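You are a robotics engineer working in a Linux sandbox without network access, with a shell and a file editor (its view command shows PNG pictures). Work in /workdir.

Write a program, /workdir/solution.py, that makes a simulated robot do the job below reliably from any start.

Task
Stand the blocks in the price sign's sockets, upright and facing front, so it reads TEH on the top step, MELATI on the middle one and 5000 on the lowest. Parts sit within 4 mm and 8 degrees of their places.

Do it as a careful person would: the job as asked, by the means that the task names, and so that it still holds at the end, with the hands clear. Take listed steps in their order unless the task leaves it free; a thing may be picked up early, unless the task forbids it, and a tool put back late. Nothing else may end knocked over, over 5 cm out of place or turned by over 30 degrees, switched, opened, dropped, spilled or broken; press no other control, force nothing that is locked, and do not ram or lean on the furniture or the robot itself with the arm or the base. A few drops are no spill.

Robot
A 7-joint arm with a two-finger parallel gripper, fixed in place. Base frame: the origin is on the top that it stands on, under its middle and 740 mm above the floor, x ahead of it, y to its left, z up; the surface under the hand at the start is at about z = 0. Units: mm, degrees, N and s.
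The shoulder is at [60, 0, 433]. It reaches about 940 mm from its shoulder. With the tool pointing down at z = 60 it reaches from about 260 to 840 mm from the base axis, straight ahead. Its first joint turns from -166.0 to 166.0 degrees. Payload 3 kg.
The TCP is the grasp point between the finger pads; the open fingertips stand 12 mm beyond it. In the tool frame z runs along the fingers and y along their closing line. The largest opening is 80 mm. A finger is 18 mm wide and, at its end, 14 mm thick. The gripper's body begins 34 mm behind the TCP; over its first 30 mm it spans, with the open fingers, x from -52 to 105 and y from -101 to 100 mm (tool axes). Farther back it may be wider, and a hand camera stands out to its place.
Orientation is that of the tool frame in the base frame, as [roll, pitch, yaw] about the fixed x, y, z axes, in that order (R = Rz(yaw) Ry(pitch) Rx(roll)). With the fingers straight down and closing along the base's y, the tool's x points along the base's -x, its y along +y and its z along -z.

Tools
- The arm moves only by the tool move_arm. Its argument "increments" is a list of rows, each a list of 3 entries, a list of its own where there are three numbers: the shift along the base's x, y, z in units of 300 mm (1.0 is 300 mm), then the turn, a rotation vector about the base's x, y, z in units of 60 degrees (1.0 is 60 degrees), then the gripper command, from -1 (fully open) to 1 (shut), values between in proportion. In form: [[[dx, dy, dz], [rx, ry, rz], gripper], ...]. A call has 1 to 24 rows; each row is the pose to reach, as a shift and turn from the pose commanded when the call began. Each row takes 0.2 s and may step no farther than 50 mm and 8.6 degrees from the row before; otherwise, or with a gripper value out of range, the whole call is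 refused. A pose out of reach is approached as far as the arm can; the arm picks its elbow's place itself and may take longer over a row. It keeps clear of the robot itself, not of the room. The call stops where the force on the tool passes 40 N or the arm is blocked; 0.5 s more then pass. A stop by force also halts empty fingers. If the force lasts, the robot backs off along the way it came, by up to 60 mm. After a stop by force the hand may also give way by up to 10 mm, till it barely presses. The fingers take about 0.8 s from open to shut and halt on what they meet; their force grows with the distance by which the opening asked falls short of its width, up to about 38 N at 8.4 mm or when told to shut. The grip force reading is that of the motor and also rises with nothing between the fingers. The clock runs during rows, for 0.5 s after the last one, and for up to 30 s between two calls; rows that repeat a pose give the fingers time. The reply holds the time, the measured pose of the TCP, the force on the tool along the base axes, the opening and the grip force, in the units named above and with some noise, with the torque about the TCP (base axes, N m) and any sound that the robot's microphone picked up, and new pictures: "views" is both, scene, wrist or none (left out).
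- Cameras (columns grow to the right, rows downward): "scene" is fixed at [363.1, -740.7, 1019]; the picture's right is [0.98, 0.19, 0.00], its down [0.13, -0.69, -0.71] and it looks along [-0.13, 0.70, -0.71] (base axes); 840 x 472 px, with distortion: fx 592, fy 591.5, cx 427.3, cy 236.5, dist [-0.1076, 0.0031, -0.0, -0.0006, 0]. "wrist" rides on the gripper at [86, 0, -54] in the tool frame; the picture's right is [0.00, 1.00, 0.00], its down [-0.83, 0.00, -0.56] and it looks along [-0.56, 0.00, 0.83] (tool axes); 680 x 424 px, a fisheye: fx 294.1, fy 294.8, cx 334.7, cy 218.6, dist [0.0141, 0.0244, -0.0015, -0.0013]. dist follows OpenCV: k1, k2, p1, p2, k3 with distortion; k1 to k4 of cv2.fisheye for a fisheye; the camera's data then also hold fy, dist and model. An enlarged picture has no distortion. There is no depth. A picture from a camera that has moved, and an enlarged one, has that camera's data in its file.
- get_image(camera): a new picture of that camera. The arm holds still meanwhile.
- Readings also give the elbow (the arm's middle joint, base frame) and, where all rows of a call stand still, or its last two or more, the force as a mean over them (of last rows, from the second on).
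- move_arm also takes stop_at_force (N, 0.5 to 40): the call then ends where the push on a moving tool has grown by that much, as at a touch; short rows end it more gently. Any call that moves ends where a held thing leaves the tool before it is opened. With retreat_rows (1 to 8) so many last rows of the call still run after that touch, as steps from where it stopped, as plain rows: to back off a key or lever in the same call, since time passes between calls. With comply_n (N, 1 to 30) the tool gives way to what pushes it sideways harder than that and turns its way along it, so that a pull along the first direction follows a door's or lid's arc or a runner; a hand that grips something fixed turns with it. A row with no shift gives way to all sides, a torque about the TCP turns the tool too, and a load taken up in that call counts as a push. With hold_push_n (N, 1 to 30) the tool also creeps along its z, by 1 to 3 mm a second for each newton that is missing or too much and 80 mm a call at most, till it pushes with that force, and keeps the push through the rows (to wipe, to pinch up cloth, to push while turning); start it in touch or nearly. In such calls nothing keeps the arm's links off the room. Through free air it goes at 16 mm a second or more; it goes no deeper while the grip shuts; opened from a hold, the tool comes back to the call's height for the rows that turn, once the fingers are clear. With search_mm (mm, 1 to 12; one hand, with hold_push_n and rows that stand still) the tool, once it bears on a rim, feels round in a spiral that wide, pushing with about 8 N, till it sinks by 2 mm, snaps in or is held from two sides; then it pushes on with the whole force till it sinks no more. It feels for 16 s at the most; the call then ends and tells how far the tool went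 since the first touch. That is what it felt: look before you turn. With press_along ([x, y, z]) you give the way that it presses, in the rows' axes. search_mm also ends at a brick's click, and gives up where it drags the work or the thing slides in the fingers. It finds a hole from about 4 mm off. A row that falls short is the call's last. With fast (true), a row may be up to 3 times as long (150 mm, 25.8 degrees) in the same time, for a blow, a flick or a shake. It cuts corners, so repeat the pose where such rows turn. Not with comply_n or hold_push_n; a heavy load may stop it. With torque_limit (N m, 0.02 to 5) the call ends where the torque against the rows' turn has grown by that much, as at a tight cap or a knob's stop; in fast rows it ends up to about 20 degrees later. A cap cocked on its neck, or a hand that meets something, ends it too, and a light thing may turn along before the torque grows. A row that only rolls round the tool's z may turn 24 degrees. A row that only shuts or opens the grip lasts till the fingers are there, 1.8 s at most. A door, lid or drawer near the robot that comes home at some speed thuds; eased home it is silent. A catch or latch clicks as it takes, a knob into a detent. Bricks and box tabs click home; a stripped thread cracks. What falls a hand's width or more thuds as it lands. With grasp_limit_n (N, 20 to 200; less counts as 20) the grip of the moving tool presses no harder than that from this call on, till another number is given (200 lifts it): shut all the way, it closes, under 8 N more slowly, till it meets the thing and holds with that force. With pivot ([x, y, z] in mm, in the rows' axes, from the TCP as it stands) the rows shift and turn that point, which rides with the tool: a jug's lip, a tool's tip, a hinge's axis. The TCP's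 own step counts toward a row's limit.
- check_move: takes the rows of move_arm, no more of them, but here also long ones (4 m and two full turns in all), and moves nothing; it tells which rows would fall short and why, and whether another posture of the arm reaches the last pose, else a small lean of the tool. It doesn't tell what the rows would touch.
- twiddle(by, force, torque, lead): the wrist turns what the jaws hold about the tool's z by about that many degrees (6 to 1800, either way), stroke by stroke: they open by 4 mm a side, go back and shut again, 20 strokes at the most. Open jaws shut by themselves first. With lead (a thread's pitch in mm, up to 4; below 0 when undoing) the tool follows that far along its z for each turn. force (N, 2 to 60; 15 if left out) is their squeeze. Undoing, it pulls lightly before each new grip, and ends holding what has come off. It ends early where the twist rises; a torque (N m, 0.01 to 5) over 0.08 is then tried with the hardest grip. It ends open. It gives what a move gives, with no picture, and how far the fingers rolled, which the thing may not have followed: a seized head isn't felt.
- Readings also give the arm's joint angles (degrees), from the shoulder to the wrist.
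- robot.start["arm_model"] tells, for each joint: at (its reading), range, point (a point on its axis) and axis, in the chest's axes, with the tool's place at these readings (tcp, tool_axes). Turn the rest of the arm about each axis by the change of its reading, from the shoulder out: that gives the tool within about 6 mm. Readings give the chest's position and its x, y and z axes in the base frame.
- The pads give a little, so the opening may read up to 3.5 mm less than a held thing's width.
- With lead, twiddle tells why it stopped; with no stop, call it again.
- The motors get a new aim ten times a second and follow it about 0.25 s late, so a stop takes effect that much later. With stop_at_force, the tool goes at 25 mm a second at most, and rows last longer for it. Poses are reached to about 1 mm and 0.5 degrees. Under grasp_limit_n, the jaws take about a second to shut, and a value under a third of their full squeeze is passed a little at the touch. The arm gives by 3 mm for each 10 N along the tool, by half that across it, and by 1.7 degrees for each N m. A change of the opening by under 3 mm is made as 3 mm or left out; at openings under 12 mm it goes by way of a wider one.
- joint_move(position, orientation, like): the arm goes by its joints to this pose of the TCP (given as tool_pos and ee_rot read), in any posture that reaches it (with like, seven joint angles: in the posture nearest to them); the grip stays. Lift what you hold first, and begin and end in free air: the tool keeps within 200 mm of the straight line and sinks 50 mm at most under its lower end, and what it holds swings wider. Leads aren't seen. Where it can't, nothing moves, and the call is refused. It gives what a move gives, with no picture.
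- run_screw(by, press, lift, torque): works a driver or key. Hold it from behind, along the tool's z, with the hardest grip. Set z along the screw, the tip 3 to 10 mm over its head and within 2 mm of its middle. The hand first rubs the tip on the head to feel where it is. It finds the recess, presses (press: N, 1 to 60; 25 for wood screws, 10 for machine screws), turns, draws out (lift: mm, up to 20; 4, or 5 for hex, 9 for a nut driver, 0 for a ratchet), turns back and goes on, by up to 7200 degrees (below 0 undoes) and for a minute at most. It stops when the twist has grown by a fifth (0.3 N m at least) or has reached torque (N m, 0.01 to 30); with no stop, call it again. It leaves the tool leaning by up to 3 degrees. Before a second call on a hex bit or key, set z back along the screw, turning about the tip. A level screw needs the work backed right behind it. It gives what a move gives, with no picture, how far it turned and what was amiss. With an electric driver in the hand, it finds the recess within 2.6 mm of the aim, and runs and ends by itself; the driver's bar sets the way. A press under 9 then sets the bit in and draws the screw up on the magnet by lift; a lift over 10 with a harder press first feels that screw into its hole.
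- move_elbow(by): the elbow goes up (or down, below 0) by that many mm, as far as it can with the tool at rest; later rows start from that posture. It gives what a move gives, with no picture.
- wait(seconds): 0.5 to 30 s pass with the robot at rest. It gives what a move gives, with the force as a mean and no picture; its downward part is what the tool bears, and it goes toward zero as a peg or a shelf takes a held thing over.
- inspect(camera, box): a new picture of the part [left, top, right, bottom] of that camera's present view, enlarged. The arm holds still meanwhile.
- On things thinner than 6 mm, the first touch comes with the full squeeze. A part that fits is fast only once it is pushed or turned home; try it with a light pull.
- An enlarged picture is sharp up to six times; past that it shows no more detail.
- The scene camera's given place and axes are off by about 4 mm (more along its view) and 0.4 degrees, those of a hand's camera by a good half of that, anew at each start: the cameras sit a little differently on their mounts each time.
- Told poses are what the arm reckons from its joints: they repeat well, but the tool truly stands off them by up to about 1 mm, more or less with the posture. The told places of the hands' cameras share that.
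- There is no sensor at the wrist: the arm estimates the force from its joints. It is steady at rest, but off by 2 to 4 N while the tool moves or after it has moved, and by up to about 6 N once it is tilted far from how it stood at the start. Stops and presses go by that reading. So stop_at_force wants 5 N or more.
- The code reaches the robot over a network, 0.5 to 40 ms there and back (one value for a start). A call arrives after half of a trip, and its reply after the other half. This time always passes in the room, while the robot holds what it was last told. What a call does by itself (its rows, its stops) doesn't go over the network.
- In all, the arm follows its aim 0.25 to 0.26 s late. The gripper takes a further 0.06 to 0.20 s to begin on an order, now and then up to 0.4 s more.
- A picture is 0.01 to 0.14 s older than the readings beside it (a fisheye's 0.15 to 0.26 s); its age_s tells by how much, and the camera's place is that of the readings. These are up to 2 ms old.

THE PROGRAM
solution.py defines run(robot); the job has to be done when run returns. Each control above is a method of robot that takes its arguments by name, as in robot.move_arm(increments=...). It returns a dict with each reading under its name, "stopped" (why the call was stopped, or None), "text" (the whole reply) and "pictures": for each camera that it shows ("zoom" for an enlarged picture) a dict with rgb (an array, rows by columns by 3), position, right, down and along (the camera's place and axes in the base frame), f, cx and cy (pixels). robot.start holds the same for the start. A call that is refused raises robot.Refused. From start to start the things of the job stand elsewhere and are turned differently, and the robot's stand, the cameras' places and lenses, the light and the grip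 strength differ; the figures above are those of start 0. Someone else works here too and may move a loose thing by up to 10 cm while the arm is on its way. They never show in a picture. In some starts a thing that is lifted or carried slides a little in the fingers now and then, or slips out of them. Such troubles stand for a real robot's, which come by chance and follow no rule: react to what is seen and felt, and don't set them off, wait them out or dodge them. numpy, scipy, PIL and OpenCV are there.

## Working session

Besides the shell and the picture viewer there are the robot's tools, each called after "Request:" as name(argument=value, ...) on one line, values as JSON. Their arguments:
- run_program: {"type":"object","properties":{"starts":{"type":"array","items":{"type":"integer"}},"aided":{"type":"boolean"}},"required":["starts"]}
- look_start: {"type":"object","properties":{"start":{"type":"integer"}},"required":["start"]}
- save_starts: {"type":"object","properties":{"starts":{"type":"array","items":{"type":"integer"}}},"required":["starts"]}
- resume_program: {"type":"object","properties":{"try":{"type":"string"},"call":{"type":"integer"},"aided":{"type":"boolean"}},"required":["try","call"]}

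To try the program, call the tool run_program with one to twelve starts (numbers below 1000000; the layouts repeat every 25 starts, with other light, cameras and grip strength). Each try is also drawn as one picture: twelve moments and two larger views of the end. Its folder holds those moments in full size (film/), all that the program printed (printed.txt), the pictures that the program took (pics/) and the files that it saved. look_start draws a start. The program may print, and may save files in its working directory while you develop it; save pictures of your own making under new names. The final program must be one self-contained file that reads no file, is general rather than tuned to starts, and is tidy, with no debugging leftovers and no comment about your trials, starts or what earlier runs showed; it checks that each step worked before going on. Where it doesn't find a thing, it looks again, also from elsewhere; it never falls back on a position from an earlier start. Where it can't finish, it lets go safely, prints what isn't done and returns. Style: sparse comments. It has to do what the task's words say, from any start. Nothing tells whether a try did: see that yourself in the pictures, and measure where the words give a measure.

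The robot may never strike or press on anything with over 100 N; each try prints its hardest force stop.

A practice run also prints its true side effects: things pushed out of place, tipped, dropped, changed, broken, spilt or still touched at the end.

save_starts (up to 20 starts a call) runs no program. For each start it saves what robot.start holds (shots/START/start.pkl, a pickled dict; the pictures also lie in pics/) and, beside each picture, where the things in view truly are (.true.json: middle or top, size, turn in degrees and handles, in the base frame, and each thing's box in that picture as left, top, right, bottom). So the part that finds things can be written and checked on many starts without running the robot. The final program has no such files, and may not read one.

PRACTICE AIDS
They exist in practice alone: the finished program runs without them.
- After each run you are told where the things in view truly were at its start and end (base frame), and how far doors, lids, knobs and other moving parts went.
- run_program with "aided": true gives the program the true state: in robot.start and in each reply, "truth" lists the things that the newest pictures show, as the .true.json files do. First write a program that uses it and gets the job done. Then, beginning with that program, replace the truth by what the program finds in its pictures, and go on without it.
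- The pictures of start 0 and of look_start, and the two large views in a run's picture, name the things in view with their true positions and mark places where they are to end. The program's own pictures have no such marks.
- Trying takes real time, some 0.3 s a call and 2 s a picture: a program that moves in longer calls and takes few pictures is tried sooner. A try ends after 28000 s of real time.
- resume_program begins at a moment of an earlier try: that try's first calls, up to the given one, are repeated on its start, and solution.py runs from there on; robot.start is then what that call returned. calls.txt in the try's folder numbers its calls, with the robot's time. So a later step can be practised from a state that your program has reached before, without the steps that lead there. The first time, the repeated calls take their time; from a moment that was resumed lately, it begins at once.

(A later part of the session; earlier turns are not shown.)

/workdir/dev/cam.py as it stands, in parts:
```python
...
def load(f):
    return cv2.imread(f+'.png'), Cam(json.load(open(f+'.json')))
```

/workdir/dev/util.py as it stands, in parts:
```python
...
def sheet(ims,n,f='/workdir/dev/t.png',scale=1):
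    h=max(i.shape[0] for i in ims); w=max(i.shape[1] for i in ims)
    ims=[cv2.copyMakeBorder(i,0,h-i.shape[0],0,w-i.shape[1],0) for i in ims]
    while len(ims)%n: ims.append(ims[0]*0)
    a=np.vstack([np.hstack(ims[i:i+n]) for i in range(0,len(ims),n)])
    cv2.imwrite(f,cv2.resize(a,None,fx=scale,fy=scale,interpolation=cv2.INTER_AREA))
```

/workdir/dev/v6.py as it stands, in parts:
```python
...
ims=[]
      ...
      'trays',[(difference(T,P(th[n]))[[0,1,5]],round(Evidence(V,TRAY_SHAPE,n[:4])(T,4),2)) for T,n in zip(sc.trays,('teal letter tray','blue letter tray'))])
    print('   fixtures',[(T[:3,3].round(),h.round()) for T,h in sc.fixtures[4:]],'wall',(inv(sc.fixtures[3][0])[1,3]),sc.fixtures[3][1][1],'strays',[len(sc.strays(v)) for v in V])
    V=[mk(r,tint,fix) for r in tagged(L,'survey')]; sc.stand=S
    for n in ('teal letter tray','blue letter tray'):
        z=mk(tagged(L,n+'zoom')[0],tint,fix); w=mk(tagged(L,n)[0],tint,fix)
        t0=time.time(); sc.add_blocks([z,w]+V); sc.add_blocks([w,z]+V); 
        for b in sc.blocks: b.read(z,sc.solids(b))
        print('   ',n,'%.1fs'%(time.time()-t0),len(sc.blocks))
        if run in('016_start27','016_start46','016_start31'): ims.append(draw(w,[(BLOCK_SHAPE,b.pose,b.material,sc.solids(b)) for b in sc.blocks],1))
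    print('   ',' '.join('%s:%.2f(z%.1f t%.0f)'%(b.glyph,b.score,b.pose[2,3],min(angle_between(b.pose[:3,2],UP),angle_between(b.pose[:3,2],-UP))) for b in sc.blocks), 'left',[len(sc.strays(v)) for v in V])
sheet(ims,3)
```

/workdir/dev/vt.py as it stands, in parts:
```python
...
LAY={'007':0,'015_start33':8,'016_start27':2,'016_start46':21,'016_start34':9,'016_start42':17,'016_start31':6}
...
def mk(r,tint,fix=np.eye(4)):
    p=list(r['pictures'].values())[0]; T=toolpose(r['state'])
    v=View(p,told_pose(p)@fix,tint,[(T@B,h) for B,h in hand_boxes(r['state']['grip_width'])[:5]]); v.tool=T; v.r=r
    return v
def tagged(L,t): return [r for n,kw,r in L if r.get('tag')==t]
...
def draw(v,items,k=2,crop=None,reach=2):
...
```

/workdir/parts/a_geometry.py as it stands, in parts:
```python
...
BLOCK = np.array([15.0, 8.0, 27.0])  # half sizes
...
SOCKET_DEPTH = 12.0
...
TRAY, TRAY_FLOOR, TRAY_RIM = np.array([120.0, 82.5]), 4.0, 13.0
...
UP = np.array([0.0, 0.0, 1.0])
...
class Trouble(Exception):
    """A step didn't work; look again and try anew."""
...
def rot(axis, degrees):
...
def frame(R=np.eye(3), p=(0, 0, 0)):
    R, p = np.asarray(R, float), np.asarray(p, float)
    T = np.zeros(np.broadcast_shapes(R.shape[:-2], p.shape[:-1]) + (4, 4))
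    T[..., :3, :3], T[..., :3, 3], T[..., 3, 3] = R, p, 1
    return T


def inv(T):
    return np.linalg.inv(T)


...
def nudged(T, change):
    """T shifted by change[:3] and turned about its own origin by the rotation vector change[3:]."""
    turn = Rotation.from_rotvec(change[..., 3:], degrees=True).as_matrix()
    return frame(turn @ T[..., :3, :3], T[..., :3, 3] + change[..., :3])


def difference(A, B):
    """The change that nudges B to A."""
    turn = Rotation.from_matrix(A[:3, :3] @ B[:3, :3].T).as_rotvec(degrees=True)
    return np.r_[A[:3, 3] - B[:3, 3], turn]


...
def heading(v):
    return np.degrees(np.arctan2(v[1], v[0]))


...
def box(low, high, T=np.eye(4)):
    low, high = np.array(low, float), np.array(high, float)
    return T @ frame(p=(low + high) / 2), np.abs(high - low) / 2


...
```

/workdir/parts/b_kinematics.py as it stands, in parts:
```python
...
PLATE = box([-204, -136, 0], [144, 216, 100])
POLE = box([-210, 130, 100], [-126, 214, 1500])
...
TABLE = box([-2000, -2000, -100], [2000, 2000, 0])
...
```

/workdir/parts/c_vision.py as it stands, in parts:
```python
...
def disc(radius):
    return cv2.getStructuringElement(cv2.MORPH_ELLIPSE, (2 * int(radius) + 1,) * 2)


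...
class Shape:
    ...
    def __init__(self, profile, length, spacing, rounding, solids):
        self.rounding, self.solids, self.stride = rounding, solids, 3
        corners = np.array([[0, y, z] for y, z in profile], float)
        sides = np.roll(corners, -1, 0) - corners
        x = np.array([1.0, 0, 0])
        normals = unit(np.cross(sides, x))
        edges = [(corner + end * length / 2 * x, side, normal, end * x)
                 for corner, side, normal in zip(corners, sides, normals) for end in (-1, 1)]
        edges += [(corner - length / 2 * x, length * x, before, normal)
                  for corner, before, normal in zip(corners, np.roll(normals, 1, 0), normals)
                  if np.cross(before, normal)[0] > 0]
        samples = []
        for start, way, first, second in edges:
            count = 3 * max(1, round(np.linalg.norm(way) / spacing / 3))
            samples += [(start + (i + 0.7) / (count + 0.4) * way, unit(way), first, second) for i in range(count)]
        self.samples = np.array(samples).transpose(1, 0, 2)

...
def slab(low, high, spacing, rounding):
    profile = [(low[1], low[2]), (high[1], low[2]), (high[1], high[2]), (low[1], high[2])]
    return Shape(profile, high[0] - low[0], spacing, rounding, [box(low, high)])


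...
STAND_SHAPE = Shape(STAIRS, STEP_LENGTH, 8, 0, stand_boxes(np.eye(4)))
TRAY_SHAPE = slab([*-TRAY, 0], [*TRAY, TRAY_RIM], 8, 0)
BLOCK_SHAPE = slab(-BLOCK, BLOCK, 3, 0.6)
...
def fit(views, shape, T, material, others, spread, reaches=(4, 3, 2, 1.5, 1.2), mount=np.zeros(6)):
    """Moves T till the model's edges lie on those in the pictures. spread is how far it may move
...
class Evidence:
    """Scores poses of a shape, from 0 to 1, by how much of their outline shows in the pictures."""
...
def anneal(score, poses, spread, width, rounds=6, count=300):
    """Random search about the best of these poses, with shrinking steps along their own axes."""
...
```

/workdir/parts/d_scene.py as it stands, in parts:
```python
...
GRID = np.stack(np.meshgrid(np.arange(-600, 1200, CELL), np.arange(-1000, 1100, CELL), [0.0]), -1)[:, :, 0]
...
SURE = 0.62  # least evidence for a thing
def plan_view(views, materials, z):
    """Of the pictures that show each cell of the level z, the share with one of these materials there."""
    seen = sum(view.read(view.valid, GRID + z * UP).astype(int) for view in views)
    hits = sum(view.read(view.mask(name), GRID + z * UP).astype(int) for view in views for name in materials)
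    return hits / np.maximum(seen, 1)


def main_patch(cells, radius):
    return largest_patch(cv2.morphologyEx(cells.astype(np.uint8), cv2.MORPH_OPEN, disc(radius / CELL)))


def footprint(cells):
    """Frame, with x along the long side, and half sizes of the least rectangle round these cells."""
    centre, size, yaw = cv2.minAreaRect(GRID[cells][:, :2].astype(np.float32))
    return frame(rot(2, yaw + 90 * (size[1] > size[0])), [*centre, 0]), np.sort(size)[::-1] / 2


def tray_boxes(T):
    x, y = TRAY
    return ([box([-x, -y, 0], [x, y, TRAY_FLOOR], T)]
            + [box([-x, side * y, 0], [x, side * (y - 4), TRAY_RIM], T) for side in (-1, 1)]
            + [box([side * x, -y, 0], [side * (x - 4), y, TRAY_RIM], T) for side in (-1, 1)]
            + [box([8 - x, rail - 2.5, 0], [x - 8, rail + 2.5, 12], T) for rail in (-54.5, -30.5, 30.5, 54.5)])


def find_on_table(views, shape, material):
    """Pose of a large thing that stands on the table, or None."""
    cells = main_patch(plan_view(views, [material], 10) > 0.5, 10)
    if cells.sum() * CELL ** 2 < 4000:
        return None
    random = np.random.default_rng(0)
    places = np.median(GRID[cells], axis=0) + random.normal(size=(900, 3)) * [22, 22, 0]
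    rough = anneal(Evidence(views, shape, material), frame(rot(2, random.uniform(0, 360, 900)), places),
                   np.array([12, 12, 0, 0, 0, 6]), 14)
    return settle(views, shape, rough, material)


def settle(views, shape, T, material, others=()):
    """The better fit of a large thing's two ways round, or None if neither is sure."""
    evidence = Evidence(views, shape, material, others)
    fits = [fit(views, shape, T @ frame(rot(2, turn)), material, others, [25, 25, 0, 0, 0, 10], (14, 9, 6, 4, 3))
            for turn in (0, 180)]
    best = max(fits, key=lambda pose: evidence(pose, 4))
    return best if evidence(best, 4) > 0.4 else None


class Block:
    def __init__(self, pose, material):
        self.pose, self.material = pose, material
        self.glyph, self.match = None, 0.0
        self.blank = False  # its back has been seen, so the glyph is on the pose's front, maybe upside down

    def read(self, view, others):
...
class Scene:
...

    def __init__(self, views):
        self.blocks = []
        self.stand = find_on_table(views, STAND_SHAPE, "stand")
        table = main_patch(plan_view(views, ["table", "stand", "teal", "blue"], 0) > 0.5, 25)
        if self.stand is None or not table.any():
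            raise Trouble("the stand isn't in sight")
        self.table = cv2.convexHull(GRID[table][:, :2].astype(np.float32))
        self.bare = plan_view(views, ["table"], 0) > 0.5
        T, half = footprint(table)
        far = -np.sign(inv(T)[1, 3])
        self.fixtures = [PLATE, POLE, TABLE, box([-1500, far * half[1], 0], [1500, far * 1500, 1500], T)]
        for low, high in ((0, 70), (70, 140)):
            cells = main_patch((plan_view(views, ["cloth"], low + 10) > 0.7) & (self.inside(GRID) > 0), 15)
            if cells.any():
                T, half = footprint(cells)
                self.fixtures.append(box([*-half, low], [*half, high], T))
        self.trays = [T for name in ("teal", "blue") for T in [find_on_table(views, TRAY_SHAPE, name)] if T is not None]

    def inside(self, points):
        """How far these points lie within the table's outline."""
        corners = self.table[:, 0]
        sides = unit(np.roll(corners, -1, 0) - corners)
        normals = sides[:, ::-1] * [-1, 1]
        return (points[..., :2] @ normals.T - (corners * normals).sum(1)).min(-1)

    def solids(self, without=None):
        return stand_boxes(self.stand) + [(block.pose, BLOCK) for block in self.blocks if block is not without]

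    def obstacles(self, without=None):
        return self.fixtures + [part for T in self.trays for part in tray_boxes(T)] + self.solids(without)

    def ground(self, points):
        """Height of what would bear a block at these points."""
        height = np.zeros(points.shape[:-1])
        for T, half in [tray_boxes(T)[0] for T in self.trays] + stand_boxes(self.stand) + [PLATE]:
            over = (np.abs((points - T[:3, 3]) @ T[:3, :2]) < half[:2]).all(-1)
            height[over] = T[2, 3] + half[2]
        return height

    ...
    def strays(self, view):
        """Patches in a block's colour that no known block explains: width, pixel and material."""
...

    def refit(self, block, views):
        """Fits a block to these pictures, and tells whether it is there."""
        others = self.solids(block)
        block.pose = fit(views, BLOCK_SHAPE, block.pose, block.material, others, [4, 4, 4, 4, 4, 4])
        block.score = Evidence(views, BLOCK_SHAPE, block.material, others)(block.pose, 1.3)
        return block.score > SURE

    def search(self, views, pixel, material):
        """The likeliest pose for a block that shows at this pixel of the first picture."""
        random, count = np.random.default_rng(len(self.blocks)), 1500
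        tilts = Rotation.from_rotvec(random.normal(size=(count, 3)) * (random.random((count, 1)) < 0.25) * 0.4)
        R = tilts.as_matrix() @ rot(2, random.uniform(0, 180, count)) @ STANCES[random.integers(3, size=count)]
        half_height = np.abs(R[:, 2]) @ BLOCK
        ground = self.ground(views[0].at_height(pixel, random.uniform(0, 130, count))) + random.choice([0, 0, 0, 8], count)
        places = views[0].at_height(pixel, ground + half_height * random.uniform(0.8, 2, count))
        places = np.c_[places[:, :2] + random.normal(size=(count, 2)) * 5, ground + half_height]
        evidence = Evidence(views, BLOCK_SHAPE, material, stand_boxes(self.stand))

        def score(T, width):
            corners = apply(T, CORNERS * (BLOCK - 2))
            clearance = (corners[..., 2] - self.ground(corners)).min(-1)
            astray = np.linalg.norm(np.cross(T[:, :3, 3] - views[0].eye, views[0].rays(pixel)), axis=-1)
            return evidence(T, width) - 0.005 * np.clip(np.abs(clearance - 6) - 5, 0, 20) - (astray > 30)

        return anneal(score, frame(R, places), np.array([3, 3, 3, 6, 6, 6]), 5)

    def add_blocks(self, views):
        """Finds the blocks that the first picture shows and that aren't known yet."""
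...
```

View /workdir/dev/t.png

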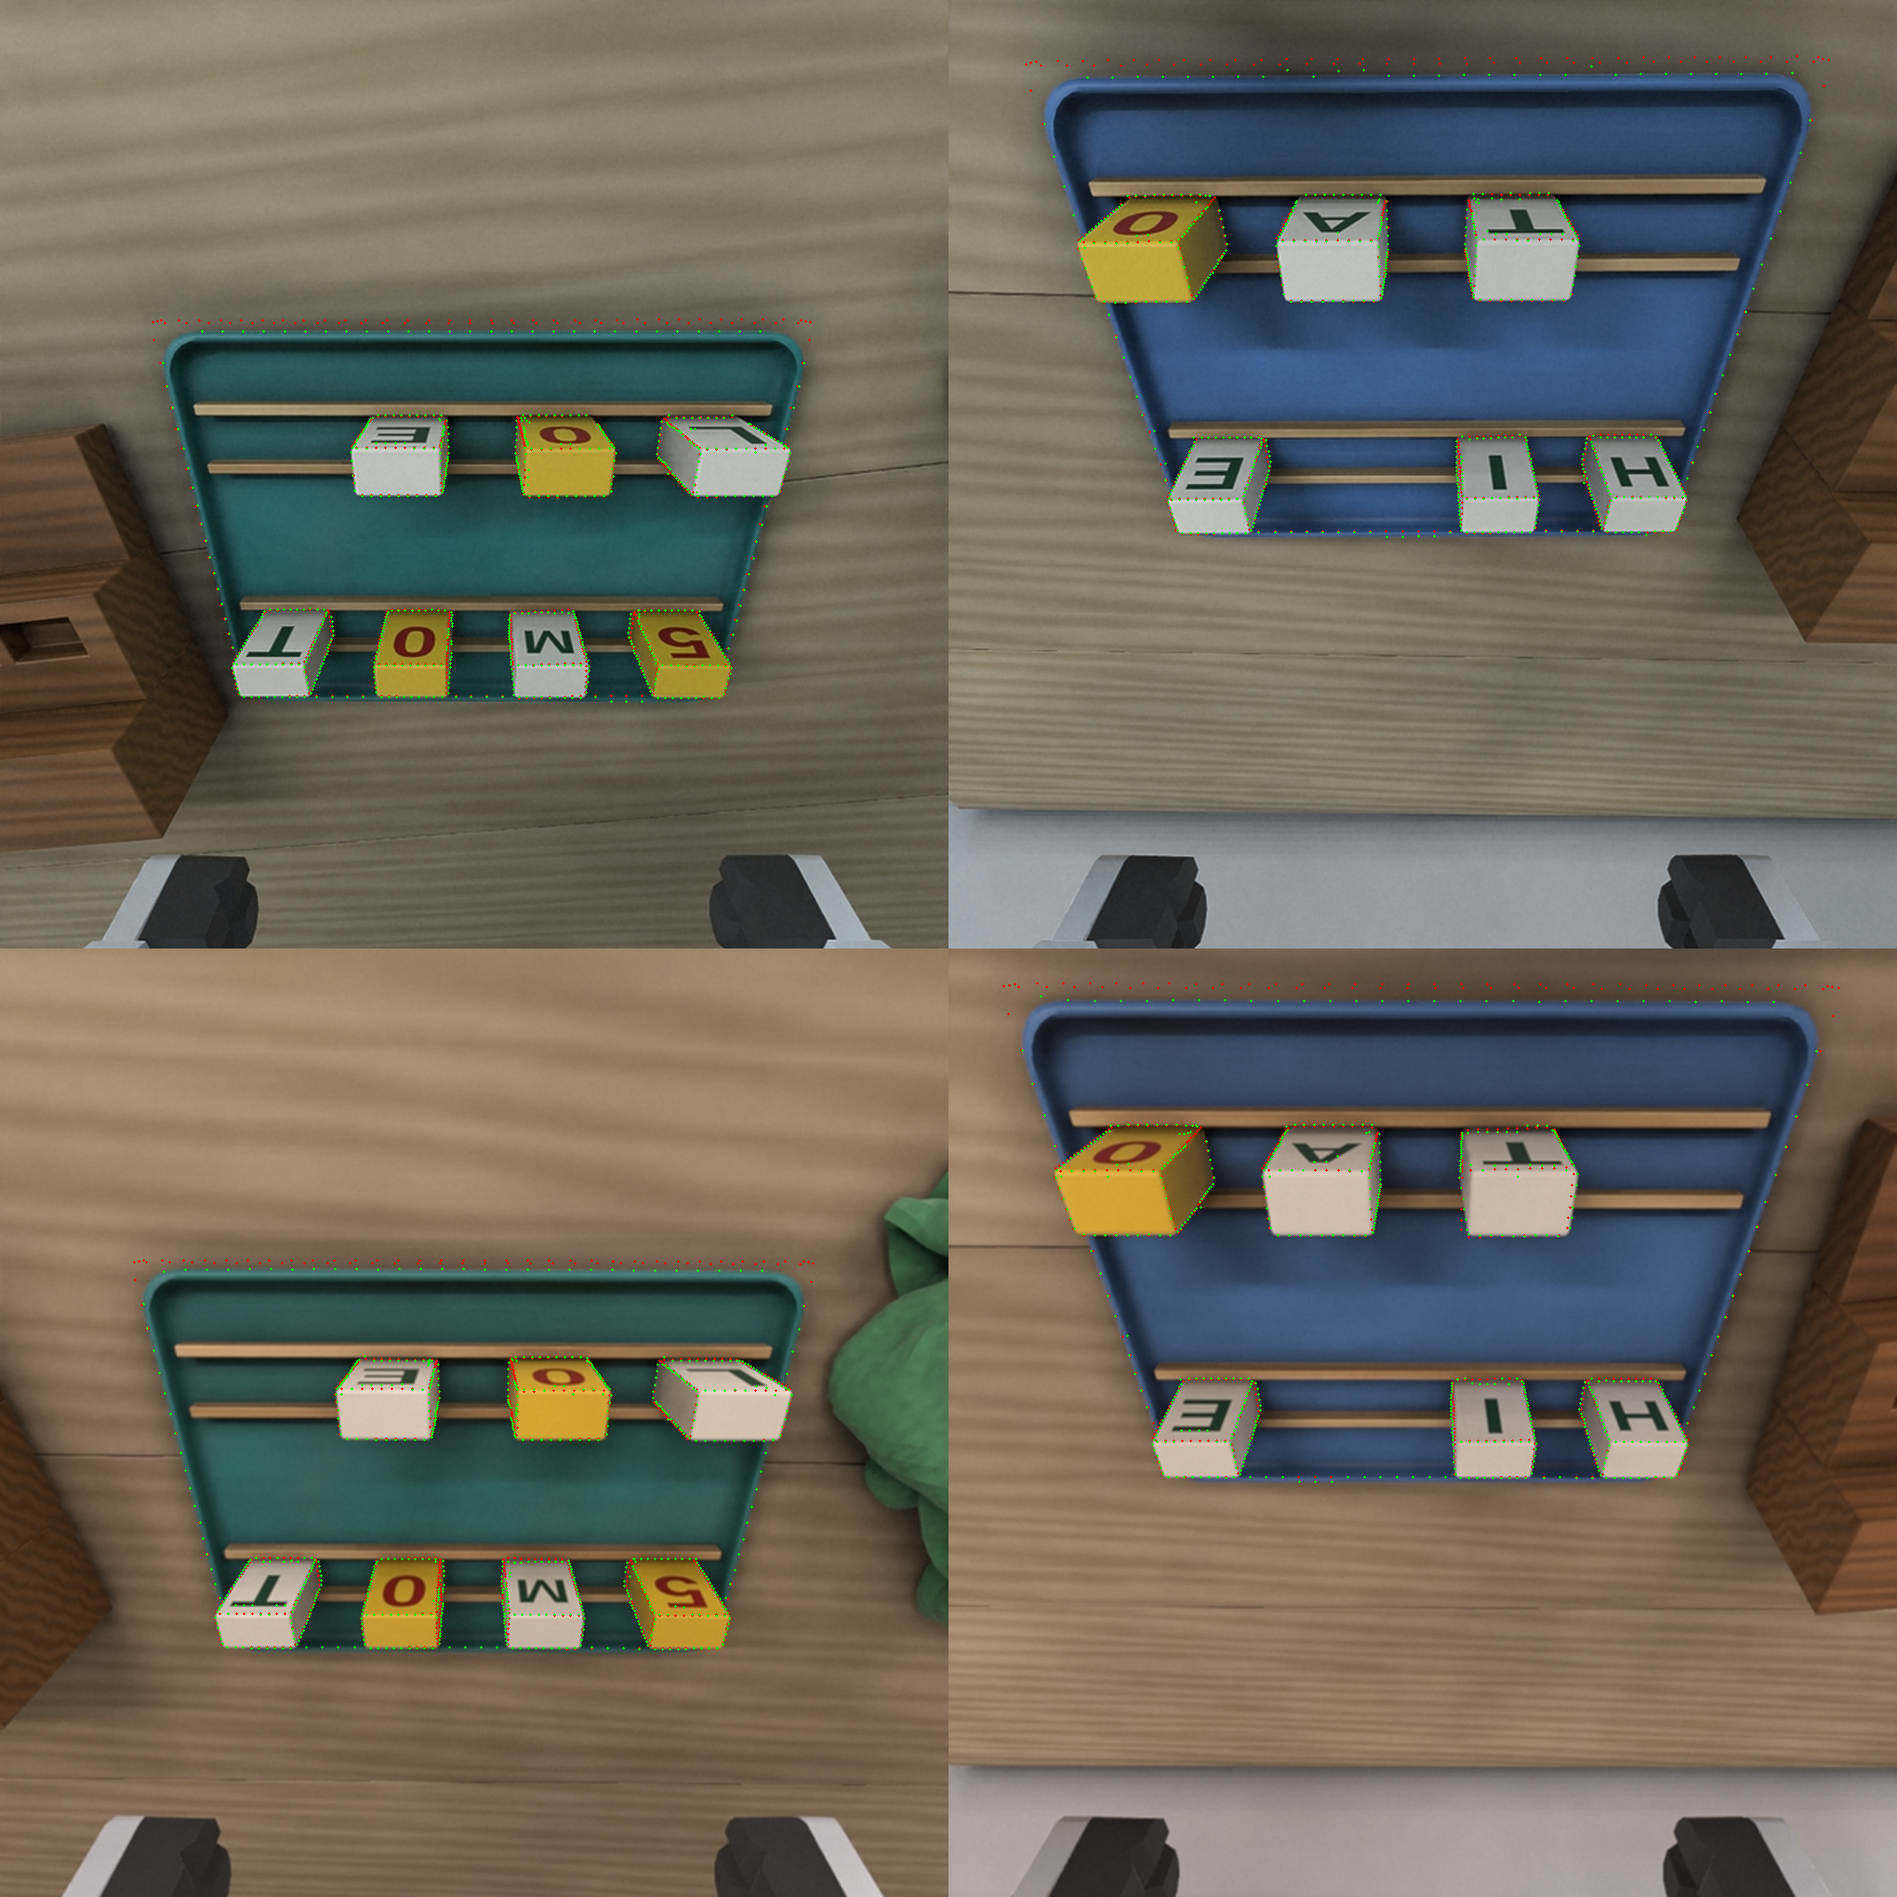

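```bash
cd /workdir; python3 - <<'E'
s=open('parts/c_vision.py').read()
s=s.replace("TRAY_SHAPE = slab([*-TRAY, 0], [*TRAY, TRAY_RIM], 8, 0)","TRAY_SHAPE = slab([*-TRAY, TRAY_RIM - 3], [*TRAY, TRAY_RIM - 1], 8, 0)")
s=s.replace("self.rounding, self.solids, self.stride = rounding, solids, 3","self.rounding, self.solids = rounding, solids")
open('parts/c_vision.py','w').write(s)
s=open('parts/d_scene.py').read()
i=s.index('def find_on_table'); j=s.index('def settle')
s=s[:i]+s[j:]
s=s.replace("rail - 2.5, 0], [x - 8, rail + 2.5, 12], T) for rail in (-54.5, -30.5, 30.5, 54.5)","rail - 4, 0], [x - 8, rail + 4, 12], T) for rail in (-54.5, -30.5, 30.5, 54.5)")
i=s.index("    def __init__(self, views):\n        self.blocks"); j=s.index("    def inside")
s=s[:i]+'''    def __init__(self, views):
        table = main_patch(plan_view(views, ["table", "stand", "teal", "blue", "cloth"], 0) > 0.5, 25)
        if not table.any():
            raise Trouble("the table isn't in sight")
        self.table = cv2.convexHull(GRID[table][:, :2].astype(np.float32))
        T, half = footprint(table)
        far = -np.sign(inv(T)[1, 3])
        wall = box([-1500, far * half[1], 0], [1500, far * 1500, 1500], T)
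        self.room, self.clutter, self.blocks = [PLATE, POLE, TABLE, wall], [], []
        self.stand = self.find(views, STAND_SHAPE, "stand")
        if self.stand is None:
            raise Trouble("the stand isn't in sight")
        self.trays = [T for name in ("teal", "blue") for T in [self.find(views, TRAY_SHAPE, name)] if T is not None]

    def patch(self, views, material, z):
        cells = (plan_view(views, [material], z) >= 0.5) & (self.inside(GRID) > 0)
        return main_patch(cv2.morphologyEx(cells.astype(np.uint8), cv2.MORPH_CLOSE, disc(3)), 20)

    def find(self, views, shape, material):
        """Pose of a large thing that stands on the table, or None."""
        cells = self.patch(views, material, 10)
        if not cells.any():
            return None
        random = np.random.default_rng(0)
        places = np.median(GRID[cells], axis=0) + random.normal(size=(900, 3)) * [22, 22, 0]
        rough = anneal(Evidence(views, shape, material), frame(rot(2, random.uniform(0, 360, 900)), places),
                       np.array([12, 12, 0, 0, 0, 6]), 14)
        return settle(views, shape, rough, material)

    def add_clutter(self, views):
        self.bare = plan_view(views, ["table"], 0) > 0.5
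        cells = self.patch(views, "cloth", 25)
        if cells.any():
            T, half = footprint(cells)
            self.clutter = [box([*-half, 0], [*half, 70], T), box([*-0.75 * half, 70], [*0.75 * half, 140], T)]

'''+s[j:]
s=s.replace('''        return self.fixtures + [part for T in self.trays for part in tray_boxes(T)] + self.solids(without)
''','''        return self.room + self.clutter + [part for T in self.trays for part in tray_boxes(T)] + self.solids(without)

    def blinds(self, without=None):
        """What hides a block's edges, or would be taken for them."""
        return self.solids(without) + [box([*-TRAY, 0], [*TRAY, TRAY_RIM], T) for T in self.trays]
''')
i=s.index("    def refit("); j=s.index("    def search(")
s=s[:i]+'''    def at_rest(self, T):
        """The nearest pose in which a block lies level on the ground or stands in a socket."""
        axis = np.abs(T[2, :3]).argmax()
        lean = np.cross(T[:3, axis] * np.sign(T[2, axis]), UP)
        height = self.ground(T[None, :3, 3])[0] + BLOCK[axis]
        if axis == 2 and height - T[2, 3] > SOCKET_DEPTH / 2:
            height -= SOCKET_DEPTH
        return nudged(T, np.r_[0, 0, height - T[2, 3], np.degrees(lean)])

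    def refit(self, block, views):
        """Fits a block to these pictures, and tells whether it is there."""
        others = self.blinds(block)
        evidence = Evidence(views, BLOCK_SHAPE, block.material, others)
        T = fit(views, BLOCK_SHAPE, block.pose, block.material, others, [4] * 6)
        level = self.at_rest(T)
        upward = np.abs(level[2, :3]).round()
        if (np.abs(difference(level, T)) < 5).all():
            level = fit(views, BLOCK_SHAPE, level, block.material, others, np.r_[4 - 4 * upward, 4 * upward])
            T = level if evidence(level, 1.0) > evidence(T, 1.0) - 0.03 else T
        block.pose, block.score = T, evidence(T, 1.3)
        return block.score > SURE

'''+s[j:]
open('parts/d_scene.py','w').write(s)
s=open('dev/v6.py').read()
s=s.replace("""print('   fixtures',[(T[:3,3].round(),h.round()) for T,h in sc.fixtures[4:]],'wall',(inv(sc.fixtures[3][0])[1,3]),sc.fixtures[3][1][1],'strays',[len(sc.strays(v)) for v in V])""","")
s=s.replace("V=[mk(r,tint,fix) for r in tagged(L,'survey')]; sc.stand=S","V=[mk(r,tint,fix) for r in tagged(L,'survey')]; sc.stand=S; W=[]")
s=s.replace("t0=time.time(); sc.add_blocks([z,w]+V); sc.add_blocks([w,z]+V);","t0=time.time(); sc.add_blocks([z]+V); sc.add_blocks([w]+V); W.append(w)")
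s=s.replace("        if run in('016_start27','016_start46','016_start31'): ims.append(draw(w,[(BLOCK_SHAPE,b.pose,b.material,sc.solids(b)) for b in sc.blocks],1))\n","")
s=s.replace("sheet(ims,3)","""    sc.add_clutter(V+W); print('    clutter',[(T[:3,3].round(),h.round(),round(heading(T[:,0]))) for T,h in sc.clutter[:1]],[(t['centre'],t['size'],t['yaw']) for t in LAYS[LAY[run]] if 'shirt' in t['name']])
    for v in V+W:
        st=sc.strays(v)
        if st and len(ims)<9:
            im=v.rgb[...,::-1].astype(np.uint8).copy()
            for w_,p,m in st: cv2.circle(im,tuple(p.tolist()),4,(0,0,255),1)
            ims.append(im)
sheet(ims,3)""").replace("ims=[]","ims=[]; LAYS=pickle.load(open('layouts.pkl','rb'))")
open('dev/v6.py','w').write(s)
E
cd dev; python3 -c "
import pickle; L=pickle.load(open('layouts.pkl','rb')); print(type(L), list(L[0])[:3] if isinstance(L[0],dict) else L[0][:2])"; python3 v6.py
```

```text
<class 'dict'> [{'name': 'stepped sign stand', 'centre': [315.0, 190.0, 45.0], 'size': [250.0, 150.0, 90.0], 'yaw': -90.0, 'tilt': 0, 'foot_top_z': [0.0, 90.0], 'box': [50, 57, 244, 209]}, {'name': 'letter block', 'centre': [251.0, -78.0, 31.0], 'size': [30.0, 16.0, 54.0], 'yaw': -87.0, 'tilt': 0, 'foot_top_z': [4.0, 58.0], 'box': [-8, 105, 30, 132]}]
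015_start33 1.5s stand [ 0.52 -1.77 -0.39] [np.float64(0.8), np.float64(0.53)] trays [(array([  6.46,  -0.57, 179.92]), np.float64(0.53)), (array([ 1.61, -2.41, -0.04]), np.float64(0.82))]
    teal letter tray 5.3s 7
    blue letter tray 3.9s 13
    None:0.89(z31.0 t0) None:0.93(z31.0 t0) None:0.90(z31.0 t0) M:0.89(z31.0 t0) 5:0.95(z31.0 t0) T:0.94(z31.0 t0) 0:0.90(z31.0 t0) I:0.89(z31.0 t0) None:0.87(z31.0 t0) None:0.87(z31.0 t0) None:0.89(z31.0 t0) None:0.92(z31.0 t0) None:0.86(z31.0 t0) left [0, 5, 0]
    clutter [(array([270., 847.,  35.]), array([122.,  95.,  35.]), 90)] []
016_start27 1.4s stand [-1.07  1.3   0.24] [np.float64(0.82), np.float64(0.41)] trays [(array([  -1.07,   -2.8 , -177.68]), np.float64(0.47)), (array([   3.26,   -3.15, -179.16]), np.float64(0.75))]
    teal letter tray 9.8s 11
    blue letter tray 6.3s 13
    None:0.91(z31.0 t0) None:0.88(z31.0 t0) None:0.87(z31.0 t0) M:0.88(z31.0 t0) 5:0.93(z31.0 t0) T:0.92(z31.0 t0) 0:0.89(z31.0 t0) H:0.89(z31.6 t3) E:0.87(z31.0 t0) I:0.86(z38.4 t1) None:0.84(z31.0 t0) None:0.87(z31.0 t0) None:0.93(z31.0 t0) left [27, 1, 2]
    clutter [(array([859., 474.,  35.]), array([131.,  85.,  35.]), 27)] []
016_start46 1.3s stand [-1.83  1.44 -0.13] [np.float64(0.83), np.float64(0.48)] trays [(array([  -6.36,   -2.66, -179.62]), np.float64(0.51)), (array([-0.59, -1.67,  1.11]), np.float64(0.65))]
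    teal letter tray 4.8s 9
    blue letter tray 2.1s 13
    L:0.92(z31.0 t0) M:0.92(z31.0 t0) T:0.92(z31.0 t0) 0:0.87(z31.0 t0) 5:0.94(z31.0 t0) E:0.90(z31.0 t0) 0:0.92(z31.0 t0) None:0.83(z31.0 t0) I:0.74(z33.2 t6) None:0.93(z31.0 t0) None:0.92(z31.0 t0) None:0.92(z40.1 t3) None:0.86(z31.0 t0) left [1, 1, 0]
    clutter [(array([ 950., -269.,   35.]), array([135.,  82.,  35.]), 153)] []
016_start34 1.4s stand [-0.59 -0.25  0.22] [np.float64(0.77), np.float64(0.48)] trays [(array([  -3.31,   -1.24, -179.35]), np.float64(0.58)), (array([  0.53,  -3.29, 179.47]), np.float64(0.75))]
    teal letter tray 7.7s 12
    blue letter tray 0.7s 13
    None:0.90(z39.3 t3) None:0.88(z31.0 t0) 5:0.87(z31.0 t0) None:0.90(z31.0 t0) M:0.85(z31.0 t0) T:0.89(z31.0 t0) 0:0.90(z31.0 t0) None:0.84(z31.0 t0) None:0.85(z36.2 t3) None:0.74(z33.1 t2) None:0.81(z32.1 t6) None:0.69(z32.9 t8) None:0.83(z39.6 t2) left [0, 0, 0]
    clutter [(array([908., 562.,  35.]), array([118.,  52.,  35.]), 180)] []
016_start42 1.3s stand [-1.03 -2.74 -0.78] [np.float64(0.78), np.float64(0.44)] trays [(array([  2.4 ,  -5.08, 179.69]), np.float64(0.68)), (array([ 1.71, -3.43, -0.24]), np.float64(0.79))]
    teal letter tray 4.0s 8
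    blue letter tray 13.8s 13
    None:0.87(z31.0 t0) None:0.90(z31.0 t0) None:0.87(z31.0 t0) M:0.83(z31.0 t0) T:0.89(z31.0 t0) 5:0.91(z31.0 t0) 0:0.90(z31.0 t0) H:0.88(z38.5 t1) None:0.82(z31.0 t0) None:0.86(z31.0 t0) None:0.86(z31.0 t0) E:0.92(z33.2 t3) I:0.90(z31.0 t0) left [0, 9, 1]
    clutter [(array([270., 850.,  35.]), array([125.,  95.,  35.]), 90)] []
016_start31 1.3s stand [-2.34 -2.28 -0.28] [np.float64(0.79), np.float64(0.46)] trays [(array([   1.13,   -3.06, -179.38]), np.float64(0.66)), (array([   1.01,   -0.53, -179.48]), np.float64(0.81))]
    teal letter tray 3.4s 7
    blue letter tray 8.3s 13
    None:0.88(z37.5 t2) None:0.89(z31.0 t0) None:0.89(z31.0 t0) M:0.88(z31.0 t0) T:0.94(z31.0 t0) 5:0.92(z31.0 t0) 0:0.91(z31.0 t0) None:0.89(z31.0 t0) None:0.87(z31.0 t0) None:0.87(z31.0 t0) H:0.91(z31.0 t0) E:0.91(z31.0 t0) I:0.89(z31.0 t0) left [0, 7, 0]
    clutter [(array([272., 817.,  35.]), array([183.,  94.,  35.]), 89)] []
```

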